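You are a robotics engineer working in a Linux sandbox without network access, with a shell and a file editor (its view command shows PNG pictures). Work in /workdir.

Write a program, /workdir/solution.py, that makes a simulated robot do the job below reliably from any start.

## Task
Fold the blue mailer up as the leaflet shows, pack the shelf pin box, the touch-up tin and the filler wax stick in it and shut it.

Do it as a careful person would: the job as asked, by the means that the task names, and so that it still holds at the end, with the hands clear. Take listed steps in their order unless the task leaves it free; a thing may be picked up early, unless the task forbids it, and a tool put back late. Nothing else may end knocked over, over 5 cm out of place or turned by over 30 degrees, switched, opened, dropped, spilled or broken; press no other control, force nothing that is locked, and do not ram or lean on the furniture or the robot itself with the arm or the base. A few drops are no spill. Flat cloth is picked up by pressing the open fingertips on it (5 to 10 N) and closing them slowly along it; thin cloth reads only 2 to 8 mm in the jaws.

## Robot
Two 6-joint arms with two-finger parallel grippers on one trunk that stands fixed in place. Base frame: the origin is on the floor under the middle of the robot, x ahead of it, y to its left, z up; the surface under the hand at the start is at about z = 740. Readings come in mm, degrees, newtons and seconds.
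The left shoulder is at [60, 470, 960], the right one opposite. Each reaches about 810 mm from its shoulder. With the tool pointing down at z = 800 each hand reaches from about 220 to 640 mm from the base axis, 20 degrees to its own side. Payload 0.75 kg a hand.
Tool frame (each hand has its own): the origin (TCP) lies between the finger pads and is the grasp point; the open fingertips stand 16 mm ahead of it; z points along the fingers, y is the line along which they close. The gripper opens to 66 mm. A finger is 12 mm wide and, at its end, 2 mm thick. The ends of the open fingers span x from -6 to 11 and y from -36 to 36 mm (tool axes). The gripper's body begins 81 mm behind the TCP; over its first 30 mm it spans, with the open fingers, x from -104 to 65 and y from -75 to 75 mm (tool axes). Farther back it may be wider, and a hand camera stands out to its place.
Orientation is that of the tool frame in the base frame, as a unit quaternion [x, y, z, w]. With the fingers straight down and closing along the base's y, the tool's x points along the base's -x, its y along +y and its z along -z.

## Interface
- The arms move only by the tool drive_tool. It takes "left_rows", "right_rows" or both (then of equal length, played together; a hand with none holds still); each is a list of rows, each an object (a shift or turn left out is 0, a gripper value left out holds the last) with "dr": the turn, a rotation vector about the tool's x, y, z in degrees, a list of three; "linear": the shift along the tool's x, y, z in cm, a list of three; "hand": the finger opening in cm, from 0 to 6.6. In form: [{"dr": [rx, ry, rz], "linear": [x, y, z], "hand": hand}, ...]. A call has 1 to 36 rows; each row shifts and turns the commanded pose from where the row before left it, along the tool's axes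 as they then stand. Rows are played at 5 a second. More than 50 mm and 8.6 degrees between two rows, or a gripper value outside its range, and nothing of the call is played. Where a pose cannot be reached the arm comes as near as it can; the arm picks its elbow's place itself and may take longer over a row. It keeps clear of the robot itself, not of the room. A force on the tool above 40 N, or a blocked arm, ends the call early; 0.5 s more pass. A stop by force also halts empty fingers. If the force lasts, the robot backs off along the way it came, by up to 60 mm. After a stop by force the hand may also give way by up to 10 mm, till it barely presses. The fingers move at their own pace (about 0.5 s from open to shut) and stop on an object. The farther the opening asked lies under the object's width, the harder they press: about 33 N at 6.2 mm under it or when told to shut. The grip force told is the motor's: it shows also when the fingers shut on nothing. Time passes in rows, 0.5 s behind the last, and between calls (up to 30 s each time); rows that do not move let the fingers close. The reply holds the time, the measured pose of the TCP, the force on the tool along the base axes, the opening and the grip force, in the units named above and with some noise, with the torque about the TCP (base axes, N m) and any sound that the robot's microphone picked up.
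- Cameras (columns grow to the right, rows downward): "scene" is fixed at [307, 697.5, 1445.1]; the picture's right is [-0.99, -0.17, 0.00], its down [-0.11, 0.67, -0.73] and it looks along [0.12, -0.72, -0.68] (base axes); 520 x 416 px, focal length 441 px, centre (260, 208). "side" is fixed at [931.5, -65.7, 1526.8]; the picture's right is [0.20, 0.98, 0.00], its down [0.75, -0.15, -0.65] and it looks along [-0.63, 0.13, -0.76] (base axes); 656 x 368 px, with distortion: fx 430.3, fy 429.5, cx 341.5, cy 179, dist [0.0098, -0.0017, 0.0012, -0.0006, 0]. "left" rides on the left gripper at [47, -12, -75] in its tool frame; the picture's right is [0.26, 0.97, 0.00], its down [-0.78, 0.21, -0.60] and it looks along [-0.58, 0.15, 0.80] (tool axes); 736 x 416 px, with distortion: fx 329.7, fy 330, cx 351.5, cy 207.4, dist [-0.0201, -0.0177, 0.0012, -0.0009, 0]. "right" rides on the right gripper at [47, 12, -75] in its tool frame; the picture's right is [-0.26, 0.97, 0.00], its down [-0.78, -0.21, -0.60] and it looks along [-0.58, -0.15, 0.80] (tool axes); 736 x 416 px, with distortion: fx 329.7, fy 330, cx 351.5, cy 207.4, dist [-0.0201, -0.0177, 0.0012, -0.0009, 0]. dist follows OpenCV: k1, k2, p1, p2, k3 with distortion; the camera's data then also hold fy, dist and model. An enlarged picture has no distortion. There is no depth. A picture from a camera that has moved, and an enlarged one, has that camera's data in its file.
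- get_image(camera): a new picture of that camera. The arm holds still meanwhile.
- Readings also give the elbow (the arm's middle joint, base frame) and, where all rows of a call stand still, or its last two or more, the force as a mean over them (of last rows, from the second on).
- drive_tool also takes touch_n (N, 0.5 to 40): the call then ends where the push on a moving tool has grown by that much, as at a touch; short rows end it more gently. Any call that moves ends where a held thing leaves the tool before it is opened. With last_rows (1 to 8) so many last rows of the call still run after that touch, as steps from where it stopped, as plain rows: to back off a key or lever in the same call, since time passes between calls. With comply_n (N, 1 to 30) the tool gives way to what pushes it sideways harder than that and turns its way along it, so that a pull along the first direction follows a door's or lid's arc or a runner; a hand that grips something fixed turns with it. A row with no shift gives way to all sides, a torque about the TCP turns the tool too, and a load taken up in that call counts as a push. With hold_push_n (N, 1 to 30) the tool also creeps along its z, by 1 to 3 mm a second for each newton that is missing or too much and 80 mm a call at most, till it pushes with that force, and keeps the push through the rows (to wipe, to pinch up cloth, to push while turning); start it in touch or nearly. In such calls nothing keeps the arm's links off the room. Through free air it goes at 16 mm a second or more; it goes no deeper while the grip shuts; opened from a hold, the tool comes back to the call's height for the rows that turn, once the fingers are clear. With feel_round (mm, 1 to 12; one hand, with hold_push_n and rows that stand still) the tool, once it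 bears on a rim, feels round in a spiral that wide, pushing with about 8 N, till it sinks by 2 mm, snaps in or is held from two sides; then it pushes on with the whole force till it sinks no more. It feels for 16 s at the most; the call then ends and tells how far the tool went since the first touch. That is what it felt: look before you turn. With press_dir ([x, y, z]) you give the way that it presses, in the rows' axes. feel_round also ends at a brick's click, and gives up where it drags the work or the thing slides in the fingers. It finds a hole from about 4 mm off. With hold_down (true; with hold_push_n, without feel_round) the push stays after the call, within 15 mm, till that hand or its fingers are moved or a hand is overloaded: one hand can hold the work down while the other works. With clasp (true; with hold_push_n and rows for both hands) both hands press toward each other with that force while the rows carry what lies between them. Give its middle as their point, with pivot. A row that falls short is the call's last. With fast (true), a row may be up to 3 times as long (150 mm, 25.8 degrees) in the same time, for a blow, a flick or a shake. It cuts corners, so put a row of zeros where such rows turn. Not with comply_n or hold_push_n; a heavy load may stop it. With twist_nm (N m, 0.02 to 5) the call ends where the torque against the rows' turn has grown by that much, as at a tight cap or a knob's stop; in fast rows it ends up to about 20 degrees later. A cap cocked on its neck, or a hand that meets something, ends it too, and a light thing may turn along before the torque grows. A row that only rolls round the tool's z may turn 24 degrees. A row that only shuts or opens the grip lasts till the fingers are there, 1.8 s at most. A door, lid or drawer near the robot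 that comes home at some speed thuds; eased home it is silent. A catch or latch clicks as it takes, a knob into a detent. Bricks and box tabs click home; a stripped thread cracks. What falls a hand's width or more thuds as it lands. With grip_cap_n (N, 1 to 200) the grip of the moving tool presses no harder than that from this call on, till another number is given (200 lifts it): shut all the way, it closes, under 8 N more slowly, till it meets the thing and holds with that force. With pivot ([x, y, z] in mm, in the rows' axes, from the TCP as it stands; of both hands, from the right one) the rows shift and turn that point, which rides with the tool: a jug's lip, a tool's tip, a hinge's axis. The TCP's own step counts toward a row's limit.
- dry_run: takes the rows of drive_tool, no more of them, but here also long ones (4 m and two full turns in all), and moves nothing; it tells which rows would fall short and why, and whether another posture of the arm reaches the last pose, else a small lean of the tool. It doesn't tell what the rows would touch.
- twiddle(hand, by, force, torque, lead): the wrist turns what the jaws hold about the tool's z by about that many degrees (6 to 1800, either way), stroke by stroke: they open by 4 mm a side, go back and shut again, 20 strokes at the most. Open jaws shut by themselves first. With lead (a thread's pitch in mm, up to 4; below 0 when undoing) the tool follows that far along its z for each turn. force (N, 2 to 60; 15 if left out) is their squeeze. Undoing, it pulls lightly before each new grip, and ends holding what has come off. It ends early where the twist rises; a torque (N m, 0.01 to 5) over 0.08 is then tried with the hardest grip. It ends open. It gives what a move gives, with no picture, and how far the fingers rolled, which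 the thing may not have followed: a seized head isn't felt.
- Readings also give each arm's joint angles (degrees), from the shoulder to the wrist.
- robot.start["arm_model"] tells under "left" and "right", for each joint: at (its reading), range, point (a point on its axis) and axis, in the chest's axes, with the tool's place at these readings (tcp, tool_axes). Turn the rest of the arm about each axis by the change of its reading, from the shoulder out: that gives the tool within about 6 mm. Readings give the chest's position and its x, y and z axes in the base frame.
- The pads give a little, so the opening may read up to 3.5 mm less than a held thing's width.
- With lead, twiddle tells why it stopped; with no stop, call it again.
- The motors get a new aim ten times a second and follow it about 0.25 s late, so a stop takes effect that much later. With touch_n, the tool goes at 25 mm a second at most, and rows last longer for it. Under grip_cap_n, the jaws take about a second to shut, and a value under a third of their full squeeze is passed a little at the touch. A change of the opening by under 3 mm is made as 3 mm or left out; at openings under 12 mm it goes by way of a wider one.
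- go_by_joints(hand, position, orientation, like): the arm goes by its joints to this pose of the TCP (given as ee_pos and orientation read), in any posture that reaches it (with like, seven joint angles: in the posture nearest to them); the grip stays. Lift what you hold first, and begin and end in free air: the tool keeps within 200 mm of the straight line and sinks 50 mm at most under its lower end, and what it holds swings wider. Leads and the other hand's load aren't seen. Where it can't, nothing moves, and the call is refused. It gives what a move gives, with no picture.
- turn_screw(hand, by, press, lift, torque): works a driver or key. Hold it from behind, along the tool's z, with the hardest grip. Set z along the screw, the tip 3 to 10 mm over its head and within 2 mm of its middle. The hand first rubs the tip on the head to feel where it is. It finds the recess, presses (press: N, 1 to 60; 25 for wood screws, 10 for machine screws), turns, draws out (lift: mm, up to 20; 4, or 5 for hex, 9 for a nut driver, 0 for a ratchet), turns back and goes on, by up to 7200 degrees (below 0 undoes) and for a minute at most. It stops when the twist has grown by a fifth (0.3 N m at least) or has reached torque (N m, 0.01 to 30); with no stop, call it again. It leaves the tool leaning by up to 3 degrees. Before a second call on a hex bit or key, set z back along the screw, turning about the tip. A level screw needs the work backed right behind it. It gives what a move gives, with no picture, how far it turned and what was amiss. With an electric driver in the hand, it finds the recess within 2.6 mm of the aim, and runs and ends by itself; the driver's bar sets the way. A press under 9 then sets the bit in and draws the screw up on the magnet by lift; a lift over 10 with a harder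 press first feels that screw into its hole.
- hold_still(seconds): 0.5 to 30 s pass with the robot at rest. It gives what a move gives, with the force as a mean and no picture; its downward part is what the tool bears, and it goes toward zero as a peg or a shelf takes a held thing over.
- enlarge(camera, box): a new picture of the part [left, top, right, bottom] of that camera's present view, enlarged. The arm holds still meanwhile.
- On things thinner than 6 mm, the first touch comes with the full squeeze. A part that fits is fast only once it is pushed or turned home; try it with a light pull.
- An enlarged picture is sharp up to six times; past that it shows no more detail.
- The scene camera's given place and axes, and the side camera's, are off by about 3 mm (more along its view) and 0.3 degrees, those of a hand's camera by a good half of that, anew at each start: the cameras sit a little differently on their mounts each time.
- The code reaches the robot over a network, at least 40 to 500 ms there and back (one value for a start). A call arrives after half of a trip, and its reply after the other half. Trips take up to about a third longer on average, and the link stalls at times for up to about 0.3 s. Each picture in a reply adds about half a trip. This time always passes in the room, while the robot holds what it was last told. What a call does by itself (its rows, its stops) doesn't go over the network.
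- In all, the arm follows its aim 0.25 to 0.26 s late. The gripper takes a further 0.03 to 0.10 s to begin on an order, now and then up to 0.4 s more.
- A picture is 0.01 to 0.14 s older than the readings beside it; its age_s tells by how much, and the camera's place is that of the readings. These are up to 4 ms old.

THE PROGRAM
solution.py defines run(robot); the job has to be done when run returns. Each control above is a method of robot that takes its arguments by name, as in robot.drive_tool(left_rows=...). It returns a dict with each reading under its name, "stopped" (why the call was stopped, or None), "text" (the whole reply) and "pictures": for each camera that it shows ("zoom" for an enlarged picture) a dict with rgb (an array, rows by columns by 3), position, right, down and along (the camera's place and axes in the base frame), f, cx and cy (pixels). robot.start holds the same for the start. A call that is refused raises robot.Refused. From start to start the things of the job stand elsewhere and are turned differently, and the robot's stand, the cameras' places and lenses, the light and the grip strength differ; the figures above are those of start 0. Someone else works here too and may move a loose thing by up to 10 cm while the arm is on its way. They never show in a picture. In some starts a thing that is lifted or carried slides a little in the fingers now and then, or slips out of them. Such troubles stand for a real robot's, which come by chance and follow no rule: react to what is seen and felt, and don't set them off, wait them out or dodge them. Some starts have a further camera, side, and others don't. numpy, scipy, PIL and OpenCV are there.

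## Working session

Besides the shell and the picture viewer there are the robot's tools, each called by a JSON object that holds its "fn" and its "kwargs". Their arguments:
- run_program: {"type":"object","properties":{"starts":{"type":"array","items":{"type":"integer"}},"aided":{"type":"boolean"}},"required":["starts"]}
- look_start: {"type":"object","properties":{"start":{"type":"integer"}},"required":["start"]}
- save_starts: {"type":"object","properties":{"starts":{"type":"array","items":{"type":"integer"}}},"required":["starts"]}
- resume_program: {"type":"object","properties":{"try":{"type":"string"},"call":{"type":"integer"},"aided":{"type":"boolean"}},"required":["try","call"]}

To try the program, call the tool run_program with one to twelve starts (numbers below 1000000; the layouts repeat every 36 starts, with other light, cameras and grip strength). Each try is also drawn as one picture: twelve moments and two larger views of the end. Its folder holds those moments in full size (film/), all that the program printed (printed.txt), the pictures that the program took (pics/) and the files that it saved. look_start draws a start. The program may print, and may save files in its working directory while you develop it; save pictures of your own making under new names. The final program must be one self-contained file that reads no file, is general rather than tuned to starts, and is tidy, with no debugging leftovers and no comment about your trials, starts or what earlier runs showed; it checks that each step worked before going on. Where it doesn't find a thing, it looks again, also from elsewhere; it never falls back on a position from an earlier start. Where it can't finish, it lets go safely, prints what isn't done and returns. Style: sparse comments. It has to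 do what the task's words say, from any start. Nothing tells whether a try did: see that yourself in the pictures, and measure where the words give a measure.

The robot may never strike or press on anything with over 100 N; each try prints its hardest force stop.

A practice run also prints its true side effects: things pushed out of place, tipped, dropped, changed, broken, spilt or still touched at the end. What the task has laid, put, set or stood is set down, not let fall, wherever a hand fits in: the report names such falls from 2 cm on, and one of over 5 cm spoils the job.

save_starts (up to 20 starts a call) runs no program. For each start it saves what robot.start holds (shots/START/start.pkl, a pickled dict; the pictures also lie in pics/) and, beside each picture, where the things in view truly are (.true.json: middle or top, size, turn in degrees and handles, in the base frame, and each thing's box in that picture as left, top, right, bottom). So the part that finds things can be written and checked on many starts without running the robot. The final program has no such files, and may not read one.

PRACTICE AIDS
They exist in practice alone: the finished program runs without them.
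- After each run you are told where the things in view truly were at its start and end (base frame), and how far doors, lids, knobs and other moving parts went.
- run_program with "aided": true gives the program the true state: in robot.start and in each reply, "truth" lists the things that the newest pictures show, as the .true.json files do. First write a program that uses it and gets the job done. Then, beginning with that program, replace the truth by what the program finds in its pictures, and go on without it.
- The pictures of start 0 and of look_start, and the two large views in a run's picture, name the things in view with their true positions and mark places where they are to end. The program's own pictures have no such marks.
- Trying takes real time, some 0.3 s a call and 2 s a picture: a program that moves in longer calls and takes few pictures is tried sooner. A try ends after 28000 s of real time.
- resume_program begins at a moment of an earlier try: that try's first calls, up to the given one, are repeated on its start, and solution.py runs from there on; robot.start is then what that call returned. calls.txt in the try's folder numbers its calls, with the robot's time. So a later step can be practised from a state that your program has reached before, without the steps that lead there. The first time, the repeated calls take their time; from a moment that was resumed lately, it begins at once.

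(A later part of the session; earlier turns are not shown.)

{"fn": "run_program", "kwargs": {"starts": [111,96,116,120,127,129]}}

```text
start 111: the program ran to its end; ended at 1499 s after 572 calls; force stops 0; side effects: none; picture: runs/089_start111/film.png
truly, at the start (base frame, mm): blue mailer middle [313.0, 129.0, 741.0], turned -62.0 degrees; shelf pin box middle [443.0, 393.0, 749.0], turned -85.0 degrees; blue mailer inside top [316.0, 131.0, 743.0], turned -62.0 degrees; touch-up tin middle [558.0, 373.0, 749.0], turned -108.0 degrees; filler wax stick middle [645.0, -193.0, 748.0], turned -29.0 degrees; blue mailer right front ear middle [292.0, -10.0, 741.0], turned to -0.0 degrees (shut 90.0, open 0.0); blue mailer right outer wall middle [370.0, 19.0, 741.0], turned to -0.0 degrees (shut 90.0, open 0.0); blue mailer right wall top middle [386.0, -11.0, 741.0], turned to 0.0 degrees (shut 90.0, open 0.0); blue mailer front wall middle [238.0, 90.0, 741.0], turned to 0.0 degrees (shut 90.0, open 0.0); blue mailer right inner wall middle [401.0, -40.0, 741.0], turned to 0.0 degrees (shut 90.0, open 0.0); blue mailer right back ear middle [439.0, 67.0, 741.0], turned to 0.0 degrees (shut 90.0, open 0.0); blue mailer left back ear middle [334.0, 269.0, 741.0], turned to 0.0 degrees (shut 90.0, open 0.0); blue mailer left lid wing middle [413.0, 299.0, 741.0], turned to 0.0 degrees (shut 90.0, open 0.0); blue mailer back wall middle [388.0, 168.0, 741.0], turned to -0.0 degrees (shut 90.0, open 0.0); blue mailer left inner wall middle [224.0, 299.0, 741.0], turned to 0.0 degrees (shut 90.0, open 0.0); blue mailer left wall top middle [240.0, 269.0, 741.0], turned to 0.0 degrees (shut 90.0, open 0.0)
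truly, at the end (base frame, mm): blue mailer middle [358.0, -5.0, 741.0], turned -90.0 degrees; shelf pin box middle [361.0, 33.0, 752.0], turned 179.0 degrees; blue mailer inside top [362.0, -5.0, 743.0], turned -90.0 degrees; touch-up tin middle [358.0, -50.0, 752.0], turned 172.0 degrees; filler wax stick middle [357.0, -8.0, 751.0], turned -1.0 degrees; blue mailer right wall top middle [358.0, -96.0, 802.0], turned to 93.8 degrees (shut 90.0, open 0.0); blue mailer left wall top middle [359.0, 85.0, 803.0], turned to 88.6 degrees (shut 90.0, open 0.0); blue mailer right front ear middle [327.0, -95.0, 771.0], turned to 89.5 degrees (shut 90.0, open 0.0); blue mailer right outer wall middle [358.0, -99.0, 772.0], turned to 89.6 degrees (shut 90.0, open 0.0); blue mailer left front ear middle [328.0, 85.0, 771.0], turned to 89.5 degrees (shut 90.0, open 0.0); blue mailer right lid wing middle [359.0, -87.0, 778.0], turned to 91.1 degrees (shut 90.0, open 0.0); blue mailer left outer wall middle [359.0, 88.0, 772.0], turned to 89.5 degrees (shut 90.0, open 0.0); blue mailer right inner wall middle [358.0, -92.0, 772.0], turned to 85.5 degrees (shut 90.0, open 0.0); blue mailer left lid wing middle [360.0, 76.0, 778.0], turned to 91.9 degrees (shut 90.0, open 0.0); blue mailer left inner wall middle [359.0, 81.0, 773.0], turned to 90.7 degrees (shut 90.0, open 0.0); blue mailer right back ear middle [387.0, -96.0, 770.0], turned to 89.5 degrees (shut 90.0, open 0.0)
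truly, parts that move: blue mailer right front ear turns from 90 (shut) to 0 (open) degrees: -0 at the start, -63.2 to 159.9 on the way, 89.5 at the end; blue mailer right outer wall turns from 90 (shut) to 0 (open) degrees: -0 at the start, -0 to 90.4 on the way, 89.6 at the end; blue mailer right wall top turns from 90 (shut) to 0 (open) degrees: 0 at the start, 0 to 99.3 on the way, 93.8 at the end; blue mailer front wall turns from 90 (shut) to 0 (open) degrees: 0 at the start, 0 to 156.5 on the way, 89.3 at the end; blue mailer right inner wall turns from 90 (shut) to 0 (open) degrees: 0 at the start, 0 to 109.1 on the way, 85.5 at the end; blue mailer right back ear turns from 90 (shut) to 0 (open) degrees: 0 at the start, -59.8 to 143.2 on the way, 89.5 at the end; blue mailer left back ear turns from 90 (shut) to 0 (open) degrees: 0 at the start, -74.9 to 144.2 on the way, 89.5 at the end; blue mailer left lid wing turns from 90 (shut) to 0 (open) degrees: 0 at the start, 0 to 154 on the way, 91.9 at the end

start 96: the program ran to its end; ended at 1371 s after 592 calls; force stops 0; side effects: none; picture: runs/089_start96/film.png
truly, at the start (base frame, mm): blue mailer middle [339.0, 17.0, 741.0], turned -87.0 degrees; shelf pin box middle [440.0, 306.0, 749.0], turned -62.0 degrees; blue mailer inside top [343.0, 17.0, 743.0], turned -87.0 degrees; touch-up tin middle [442.0, 410.0, 749.0], turned -102.0 degrees; filler wax stick middle [638.0, -150.0, 748.0], turned -15.0 degrees; blue mailer left inner wall middle [329.0, 208.0, 741.0], turned to 0.0 degrees (shut 90.0, open 0.0); blue mailer left wall top middle [331.0, 175.0, 741.0], turned to 0.0 degrees (shut 90.0, open 0.0); blue mailer left outer wall middle [332.0, 141.0, 741.0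], turned to -0.0 degrees (shut 90.0, open 0.0); blue mailer right front ear middle [262.0, -101.0, 741.0], turned to -0.0 degrees (shut 90.0, open 0.0); blue mailer front wall middle [255.0, 13.0, 741.0], turned to 0.0 degrees (shut 90.0, open 0.0); blue mailer left back ear middle [416.0, 135.0, 741.0], turned to 0.0 degrees (shut 90.0, open 0.0); blue mailer right outer wall middle [346.0, -107.0, 741.0], turned to -0.0 degrees (shut 90.0, open 0.0); blue mailer right wall top middle [348.0, -141.0, 741.0], turned to 0.0 degrees (shut 90.0, open 0.0); blue mailer left front ear middle [250.0, 126.0, 741.0], turned to -0.0 degrees (shut 90.0, open 0.0); blue mailer right inner wall middle [349.0, -174.0, 741.0], turned to 0.0 degrees (shut 90.0, open 0.0); blue mailer right back ear middle [428.0, -92.0, 741.0], turned to 0.0 degrees (shut 90.0, open 0.0)
truly, at the end (base frame, mm): blue mailer middle [356.0, 5.0, 741.0], turned -89.0 degrees; shelf pin box middle [356.0, 46.0, 752.0], turned -179.0 degrees; blue mailer inside top [360.0, 6.0, 743.0], turned -89.0 degrees; touch-up tin middle [355.0, -43.0, 752.0], turned 177.0 degrees; filler wax stick middle [358.0, 2.0, 751.0], turned 1.0 degrees; blue mailer left wall top middle [354.0, 96.0, 803.0], turned to 88.9 degrees (shut 90.0, open 0.0); blue mailer right wall top middle [358.0, -85.0, 802.0], turned to 93.5 degrees (shut 90.0, open 0.0); blue mailer left front ear middle [323.0, 95.0, 771.0], turned to 89.5 degrees (shut 90.0, open 0.0); blue mailer left outer wall middle [354.0, 99.0, 772.0], turned to 89.5 degrees (shut 90.0, open 0.0); blue mailer left lid wing middle [355.0, 86.0, 778.0], turned to 93.3 degrees (shut 90.0, open 0.0); blue mailer left inner wall middle [354.0, 92.0, 773.0], turned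 to 90.4 degrees (shut 90.0, open 0.0); blue mailer right front ear middle [327.0, -85.0, 771.0], turned to 89.8 degrees (shut 90.0, open 0.0); blue mailer right outer wall middle [358.0, -88.0, 772.0], turned to 89.6 degrees (shut 90.0, open 0.0); blue mailer right lid wing middle [359.0, -75.0, 778.0], turned to 94.1 degrees (shut 90.0, open 0.0); blue mailer right inner wall middle [358.0, -81.0, 772.0], turned to 85.8 degrees (shut 90.0, open 0.0); blue mailer left back ear middle [383.0, 96.0, 770.0], turned to 89.5 degrees (shut 90.0, open 0.0)
truly, parts that move: blue mailer left inner wall turns from 90 (shut) to 0 (open) degrees: 0 at the start, 0 to 109.4 on the way, 90.4 at the end; blue mailer left wall top turns from 90 (shut) to 0 (open) degrees: 0 at the start, 0 to 98.1 on the way, 88.9 at the end; blue mailer left outer wall turns from 90 (shut) to 0 (open) degrees: -0 at the start, -0 to 90.4 on the way, 89.5 at the end; blue mailer right front ear turns from 90 (shut) to 0 (open) degrees: -0 at the start, -63.5 to 164 on the way, 89.8 at the end; blue mailer front wall turns from 90 (shut) to 0 (open) degrees: 0 at the start, 0 to 156.5 on the way, 89.3 at the end; blue mailer left back ear turns from 90 (shut) to 0 (open) degrees: 0 at the start, -67.2 to 143.7 on the way, 89.5 at the end; blue mailer right outer wall turns from 90 (shut) to 0 (open) degrees: -0 at the start, -0 to 90.5 on the way, 89.6 at the end; blue mailer right wall top turns from 90 (shut) to 0 (open) degrees: 0 at the start, 0 to 99.5 on the way, 93.5 at the end
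Trouble: the filler wax stick is no longer seen
Trouble: the shelf pin box is not in the fingers

start 116: the program ran to its end; ended at 1482 s after 579 calls; force stops 0; side effects: none; picture: runs/089_start116/film.png
truly, at the start (base frame, mm): blue mailer middle [370.0, 100.0, 741.0], turned -116.0 degrees; shelf pin box middle [270.0, 325.0, 749.0], turned -105.0 degrees; blue mailer inside top [373.0, 98.0, 743.0], turned -116.0 degrees; touch-up tin middle [527.0, 359.0, 749.0], turned -64.0 degrees; filler wax stick middle [539.0, -261.0, 748.0], turned 15.0 degrees; blue mailer right back ear middle [395.0, -39.0, 741.0], turned to 0.0 degrees (shut 90.0, open 0.0); blue mailer right wall top middle [301.0, -42.0, 741.0], turned to 0.0 degrees (shut 90.0, open 0.0); blue mailer right outer wall middle [316.0, -12.0, 741.0], turned to -0.0 degrees (shut 90.0, open 0.0); blue mailer right inner wall middle [286.0, -72.0, 741.0], turned to 0.0 degrees (shut 90.0, open 0.0); blue mailer right lid wing middle [475.0, -67.0, 741.0], turned to 0.0 degrees (shut 90.0, open 0.0); blue mailer right front ear middle [245.0, 34.0, 741.0], turned to -0.0 degrees (shut 90.0, open 0.0); blue mailer back wall middle [446.0, 63.0, 741.0], turned to -0.0 degrees (shut 90.0, open 0.0); blue mailer lid middle [520.0, 27.0, 741.0], turned to -0.0 degrees (shut 90.0, open 0.0); blue mailer front wall middle [294.0, 136.0, 741.0], turned to 0.0 degrees (shut 90.0, open 0.0); blue mailer tuck flap middle [592.0, -8.0, 741.0], turned to -0.0 degrees (shut 90.0, open 0.0); blue mailer left front ear middle [344.0, 238.0, 741.0], turned to -0.0 degrees (shut 90.0, open 0.0)
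truly, at the end (base frame, mm): blue mailer middle [358.0, 9.0, 741.0], turned -89.0 degrees; shelf pin box middle [362.0, 45.0, 752.0], turned -179.0 degrees; blue mailer inside top [362.0, 9.0, 743.0], turned -89.0 degrees; touch-up tin middle [361.0, -41.0, 752.0], turned -139.0 degrees; filler wax stick middle [364.0, 4.0, 751.0], turned -179.0 degrees; blue mailer left wall top middle [356.0, 99.0, 803.0], turned to 89.6 degrees (shut 90.0, open 0.0); blue mailer right wall top middle [359.0, -81.0, 802.0], turned to 93.0 degrees (shut 90.0, open 0.0); blue mailer left front ear middle [326.0, 98.0, 771.0], turned to 89.5 degrees (shut 90.0, open 0.0); blue mailer left outer wall middle [356.0, 102.0, 772.0], turned to 89.5 degrees (shut 90.0, open 0.0); blue mailer left lid wing middle [357.0, 90.0, 778.0], turned to 92.7 degrees (shut 90.0, open 0.0); blue mailer left inner wall middle [356.0, 95.0, 773.0], turned to 89.8 degrees (shut 90.0, open 0.0); blue mailer left back ear middle [386.0, 99.0, 770.0], turned to 89.5 degrees (shut 90.0, open 0.0); blue mailer right front ear middle [329.0, -82.0, 771.0], turned to 89.9 degrees (shut 90.0, open 0.0); blue mailer right outer wall middle [360.0, -85.0, 772.0], turned to 89.6 degrees (shut 90.0, open 0.0); blue mailer right lid wing middle [360.0, -72.0, 778.0], turned to 92.6 degrees (shut 90.0, open 0.0); blue mailer right inner wall middle [359.0, -78.0, 772.0], turned to 86.3 degrees (shut 90.0, open 0.0)
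truly, parts that move: blue mailer right back ear turns from 90 (shut) to 0 (open) degrees: 0 at the start, -48.6 to 142.6 on the way, 89.5 at the end; blue mailer right wall top turns from 90 (shut) to 0 (open) degrees: 0 at the start, 0 to 99 on the way, 93 at the end; blue mailer right outer wall turns from 90 (shut) to 0 (open) degrees: -0 at the start, -0 to 90.5 on the way, 89.6 at the end; blue mailer right inner wall turns from 90 (shut) to 0 (open) degrees: 0 at the start, 0 to 107.9 on the way, 86.3 at the end; blue mailer right lid wing turns from 90 (shut) to 0 (open) degrees: 0 at the start, 0 to 155.1 on the way, 92.6 at the end; blue mailer right front ear turns from 90 (shut) to 0 (open) degrees: -0 at the start, -58.2 to 170.1 on the way, 89.9 at the end; blue mailer back wall turns from 90 (shut) to 0 (open) degrees: -0 at the start, -0 to 159.5 on the way, 91.2 at the end; blue mailer lid turns from 90 (shut) to 0 (open) degrees: -0 at the start, -94.8 to 91.3 on the way, 91.3 at the end

start 120: the program ran to its end; ended at 1482 s after 593 calls; force stops 0; side effects: none; picture: runs/089_start120/film.png
truly, at the start (base frame, mm): blue mailer middle [352.0, 4.0, 741.0], turned -52.0 degrees; shelf pin box middle [446.0, 296.0, 749.0], turned -82.0 degrees; blue mailer inside top [355.0, 7.0, 743.0], turned -52.0 degrees; touch-up tin middle [593.0, 373.0, 749.0], turned -77.0 degrees; filler wax stick middle [609.0, -150.0, 748.0], turned -34.0 degrees; blue mailer front wall middle [286.0, -48.0, 741.0], turned to 0.0 degrees (shut 90.0, open 0.0); blue mailer right front ear middle [357.0, -137.0, 741.0], turned to -0.0 degrees (shut 90.0, open 0.0); blue mailer left lid wing middle [420.0, 190.0, 741.0], turned to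 0.0 degrees (shut 90.0, open 0.0); blue mailer left front ear middle [217.0, 42.0, 741.0], turned to -0.0 degrees (shut 90.0, open 0.0); blue mailer right outer wall middle [429.0, -93.0, 741.0], turned to -0.0 degrees (shut 90.0, open 0.0); blue mailer right wall top middle [450.0, -120.0, 741.0], turned to 0.0 degrees (shut 90.0, open 0.0); blue mailer left back ear middle [347.0, 145.0, 741.0], turned to 0.0 degrees (shut 90.0, open 0.0); blue mailer left outer wall middle [276.0, 102.0, 741.0], turned to -0.0 degrees (shut 90.0, open 0.0); blue mailer right inner wall middle [470.0, -146.0, 741.0], turned to 0.0 degrees (shut 90.0, open 0.0); blue mailer back wall middle [419.0, 56.0, 741.0], turned to -0.0 degrees (shut 90.0, open 0.0); blue mailer right back ear middle [488.0, -34.0, 741.0], turned to 0.0 degrees (shut 90.0, open 0.0)
truly, at the end (base frame, mm): blue mailer middle [355.0, 6.0, 741.0], turned -89.0 degrees; shelf pin box middle [358.0, 42.0, 752.0], turned -179.0 degrees; blue mailer inside top [359.0, 6.0, 743.0], turned -89.0 degrees; touch-up tin middle [353.0, -45.0, 752.0], turned -156.0 degrees; filler wax stick middle [358.0, 2.0, 751.0], turned 0.0 degrees; blue mailer left wall top middle [354.0, 96.0, 802.0], turned to 91.3 degrees (shut 90.0, open 0.0); blue mailer right wall top middle [356.0, -84.0, 802.0], turned to 90.5 degrees (shut 90.0, open 0.0); blue mailer left front ear middle [323.0, 96.0, 771.0], turned to 89.5 degrees (shut 90.0, open 0.0); blue mailer right front ear middle [325.0, -84.0, 771.0], turned to 89.7 degrees (shut 90.0, open 0.0); blue mailer left outer wall middle [354.0, 99.0, 772.0], turned to 89.6 degrees (shut 90.0, open 0.0); blue mailer right outer wall middle [356.0, -88.0, 772.0], turned to 89.6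 degrees (shut 90.0, open 0.0); blue mailer left lid wing middle [355.0, 86.0, 778.0], turned to 94.5 degrees (shut 90.0, open 0.0); blue mailer right lid wing middle [357.0, -75.0, 778.0], turned to 92.3 degrees (shut 90.0, open 0.0); blue mailer left inner wall middle [354.0, 92.0, 772.0], turned to 88.0 degrees (shut 90.0, open 0.0); blue mailer right inner wall middle [356.0, -80.0, 772.0], turned to 88.9 degrees (shut 90.0, open 0.0); blue mailer left back ear middle [384.0, 96.0, 770.0], turned to 89.5 degrees (shut 90.0, open 0.0)
truly, parts that move: blue mailer front wall turns from 90 (shut) to 0 (open) degrees: 0 at the start, 0 to 155.9 on the way, 89.2 at the end; blue mailer right front ear turns from 90 (shut) to 0 (open) degrees: -0 at the start, -61.8 to 163.8 on the way, 89.7 at the end; blue mailer left lid wing turns from 90 (shut) to 0 (open) degrees: 0 at the start, 0 to 158.1 on the way, 94.5 at the end; blue mailer left front ear turns from 90 (shut) to 0 (open) degrees: -0 at the start, -61.8 to 157.6 on the way, 89.5 at the end; blue mailer right outer wall turns from 90 (shut) to 0 (open) degrees: -0 at the start, -0 to 90.5 on the way, 89.6 at the end; blue mailer right wall top turns from 90 (shut) to 0 (open) degrees: 0 at the start, -0.4 to 98.8 on the way, 90.5 at the end; blue mailer left back ear turns from 90 (shut) to 0 (open) degrees: 0 at the start, -51.8 to 143.1 on the way, 89.5 at the end; blue mailer left outer wall turns from 90 (shut) to 0 (open) degrees: -0 at the start, -0 to 90.4 on the way, 89.6 at the end
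Trouble: the filler wax stick is not in the fingers

start 127: the program ran to its end; ended at 1372 s after 577 calls; force stops 0; side effects: none; picture: runs/089_start127/film.png
truly, at the start (base frame, mm): blue mailer middle [272.0, 123.0, 741.0], turned -94.0 degrees; shelf pin box middle [387.0, 381.0, 749.0], turned -117.0 degrees; blue mailer inside top [276.0, 122.0, 743.0], turned -94.0 degrees; touch-up tin middle [576.0, 311.0, 749.0], turned -118.0 degrees; filler wax stick middle [462.0, -163.0, 748.0], turned -2.0 degrees; blue mailer left inner wall middle [287.0, 313.0, 741.0], turned to 0.0 degrees (shut 90.0, open 0.0); blue mailer left wall top middle [285.0, 280.0, 741.0], turned to 0.0 degrees (shut 90.0, open 0.0); blue mailer left outer wall middle [282.0, 246.0, 741.0], turned to -0.0 degrees (shut 90.0, open 0.0); blue mailer left back ear middle [364.0, 230.0, 741.0], turned to 0.0 degrees (shut 90.0, open 0.0); blue mailer right outer wall middle [263.0, -1.0, 741.0], turned to -0.0 degrees (shut 90.0, open 0.0); blue mailer right wall top middle [260.0, -35.0, 741.0], turned to 0.0 degrees (shut 90.0, open 0.0); blue mailer left front ear middle [198.0, 243.0, 741.0], turned to -0.0 degrees (shut 90.0, open 0.0); blue mailer right back ear middle [346.0, 3.0, 741.0], turned to 0.0 degrees (shut 90.0, open 0.0); blue mailer left lid wing middle [448.0, 214.0, 741.0], turned to 0.0 degrees (shut 90.0, open 0.0); blue mailer right inner wall middle [258.0, -68.0, 741.0], turned to 0.0 degrees (shut 90.0, open 0.0); blue mailer right front ear middle [181.0, 16.0, 741.0], turned to -0.0 degrees (shut 90.0, open 0.0)
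truly, at the end (base frame, mm): blue mailer middle [352.0, 4.0, 741.0], turned -90.0 degrees; shelf pin box middle [355.0, 43.0, 752.0], turned -179.0 degrees; blue mailer inside top [356.0, 4.0, 743.0], turned -90.0 degrees; touch-up tin middle [352.0, -42.0, 752.0], turned 171.0 degrees; filler wax stick middle [354.0, 1.0, 751.0], turned 0.0 degrees; blue mailer left wall top middle [351.0, 94.0, 803.0], turned to 90.0 degrees (shut 90.0, open 0.0); blue mailer right wall top middle [353.0, -86.0, 802.0], turned to 91.2 degrees (shut 90.0, open 0.0); blue mailer left front ear middle [321.0, 94.0, 771.0], turned to 89.5 degrees (shut 90.0, open 0.0); blue mailer left outer wall middle [351.0, 97.0, 772.0], turned to 89.5 degrees (shut 90.0, open 0.0); blue mailer left lid wing middle [352.0, 85.0, 778.0], turned to 91.1 degrees (shut 90.0, open 0.0); blue mailer right outer wall middle [353.0, -90.0, 772.0], turned to 89.6 degrees (shut 90.0, open 0.0); blue mailer left inner wall middle [351.0, 90.0, 773.0], turned to 89.3 degrees (shut 90.0, open 0.0); blue mailer right lid wing middle [354.0, -77.0, 778.0], turned to 92.7 degrees (shut 90.0, open 0.0); blue mailer right inner wall middle [353.0, -83.0, 772.0], turned to 88.1 degrees (shut 90.0, open 0.0); blue mailer left back ear middle [381.0, 94.0, 770.0], turned to 89.5 degrees (shut 90.0, open 0.0); blue mailer right back ear middle [383.0, -86.0, 770.0], turned to 89.5 degrees (shut 90.0, open 0.0)
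truly, parts that move: blue mailer left inner wall turns from 90 (shut) to 0 (open) degrees: 0 at the start, -1.3 to 108.9 on the way, 89.3 at the end; blue mailer left wall top turns from 90 (shut) to 0 (open) degrees: 0 at the start, 0 to 98.3 on the way, 90 at the end; blue mailer left outer wall turns from 90 (shut) to 0 (open) degrees: -0 at the start, -0 to 90.4 on the way, 89.5 at the end; blue mailer left back ear turns from 90 (shut) to 0 (open) degrees: 0 at the start, -64.5 to 146.6 on the way, 89.5 at the end; blue mailer right outer wall turns from 90 (shut) to 0 (open) degrees: -0 at the start, -0 to 90.4 on the way, 89.6 at the end; blue mailer right wall top turns from 90 (shut) to 0 (open) degrees: 0 at the start, -1.6 to 98.9 on the way, 91.2 at the end; blue mailer left front ear turns from 90 (shut) to 0 (open) degrees: -0 at the start, -59.5 to 148.7 on the way, 89.5 at the end; blue mailer right back ear turns from 90 (shut) to 0 (open) degrees: 0 at the start, -43.1 to 141.3 on the way, 89.5 at the end

start 129: the program ran to its end; ended at 1452 s after 579 calls; force stops 0; side effects: none; picture: runs/089_start129/film.png
truly, at the start (base frame, mm): blue mailer middle [329.0, 127.0, 741.0], turned -74.0 degrees; shelf pin box middle [405.0, 415.0, 749.0], turned -48.0 degrees; blue mailer inside top [333.0, 128.0, 743.0], turned -74.0 degrees; touch-up tin middle [520.0, 374.0, 749.0], turned -111.0 degrees; filler wax stick middle [638.0, -158.0, 748.0], turned -25.0 degrees; blue mailer right wall top middle [374.0, -24.0, 741.0], turned to 0.0 degrees (shut 90.0, open 0.0); blue mailer right inner wall middle [383.0, -56.0, 741.0], turned to 0.0 degrees (shut 90.0, open 0.0); blue mailer right outer wall middle [364.0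, 8.0, 741.0], turned to -0.0 degrees (shut 90.0, open 0.0); blue mailer right front ear middle [281.0, -6.0, 741.0], turned to -0.0 degrees (shut 90.0, open 0.0); blue mailer right back ear middle [441.0, 41.0, 741.0], turned to 0.0 degrees (shut 90.0, open 0.0); blue mailer left inner wall middle [275.0, 310.0, 741.0], turned to 0.0 degrees (shut 90.0, open 0.0); blue mailer left wall top middle [284.0, 278.0, 741.0], turned to 0.0 degrees (shut 90.0, open 0.0); blue mailer front wall middle [248.0, 103.0, 741.0], turned to 0.0 degrees (shut 90.0, open 0.0); blue mailer left back ear middle [376.0, 259.0, 741.0], turned to 0.0 degrees (shut 90.0, open 0.0); blue mailer left outer wall middle [294.0, 246.0, 741.0], turned to -0.0 degrees (shut 90.0, open 0.0); blue mailer left lid wing middle [460.0, 275.0, 741.0], turned to 0.0 degrees (shut 90.0, open 0.0)
truly, at the end (base frame, mm): blue mailer middle [355.0, 1.0, 741.0], turned -91.0 degrees; shelf pin box middle [357.0, 37.0, 752.0], turned 179.0 degrees; blue mailer inside top [359.0, 1.0, 743.0], turned -91.0 degrees; touch-up tin middle [354.0, -47.0, 752.0], turned 169.0 degrees; filler wax stick middle [357.0, -3.0, 751.0], turned -1.0 degrees; blue mailer left wall top middle [356.0, 91.0, 802.0], turned to 91.2 degrees (shut 90.0, open 0.0); blue mailer right wall top middle [354.0, -89.0, 802.0], turned to 93.6 degrees (shut 90.0, open 0.0); blue mailer left front ear middle [326.0, 91.0, 771.0], turned to 89.5 degrees (shut 90.0, open 0.0); blue mailer right front ear middle [323.0, -89.0, 771.0], turned to 89.6 degrees (shut 90.0, open 0.0); blue mailer left outer wall middle [356.0, 94.0, 772.0], turned to 89.5 degrees (shut 90.0, open 0.0); blue mailer right outer wall middle [354.0, -93.0, 772.0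], turned to 89.6 degrees (shut 90.0, open 0.0); blue mailer left lid wing middle [357.0, 82.0, 778.0], turned to 93.1 degrees (shut 90.0, open 0.0); blue mailer right lid wing middle [355.0, -80.0, 778.0], turned to 93.0 degrees (shut 90.0, open 0.0); blue mailer left inner wall middle [356.0, 87.0, 772.0], turned to 88.2 degrees (shut 90.0, open 0.0); blue mailer right inner wall middle [354.0, -85.0, 772.0], turned to 85.7 degrees (shut 90.0, open 0.0); blue mailer right back ear middle [383.0, -90.0, 770.0], turned to 89.5 degrees (shut 90.0, open 0.0)
truly, parts that move: blue mailer right wall top turns from 90 (shut) to 0 (open) degrees: 0 at the start, 0 to 98.2 on the way, 93.6 at the end; blue mailer right inner wall turns from 90 (shut) to 0 (open) degrees: 0 at the start, 0 to 109.6 on the way, 85.7 at the end; blue mailer right outer wall turns from 90 (shut) to 0 (open) degrees: -0 at the start, -0 to 90.5 on the way, 89.6 at the end; blue mailer right front ear turns from 90 (shut) to 0 (open) degrees: -0 at the start, -57.4 to 163.9 on the way, 89.6 at the end; blue mailer right back ear turns from 90 (shut) to 0 (open) degrees: 0 at the start, -53.6 to 143.8 on the way, 89.5 at the end; blue mailer left inner wall turns from 90 (shut) to 0 (open) degrees: 0 at the start, 0 to 109.9 on the way, 88.2 at the end; blue mailer left wall top turns from 90 (shut) to 0 (open) degrees: 0 at the start, 0 to 99.2 on the way, 91.2 at the end; blue mailer front wall turns from 90 (shut) to 0 (open) degrees: 0 at the start, 0 to 154.6 on the way, 89.2 at the end
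Trouble: the filler wax stick is no longer seen
Trouble: the filler wax stick is no longer seen
```

```bash
cd /workdir; for d in runs/089*; do echo $d; cat $d/printed.txt | head; done; ls runs/089_start111/film | tail -5
```

```text
runs/089_start111
runs/089_start116
runs/089_start120
Trouble: the filler wax stick is not in the fingers
runs/089_start127
runs/089_start129
Trouble: the filler wax stick is no longer seen
Trouble: the filler wax stick is no longer seen
runs/089_start96
Trouble: the filler wax stick is no longer seen
Trouble: the shelf pin box is not in the fingers
07_680s.png
08_933s.png
09_1097s.png
10_1291s.png
11_1499s.png
```

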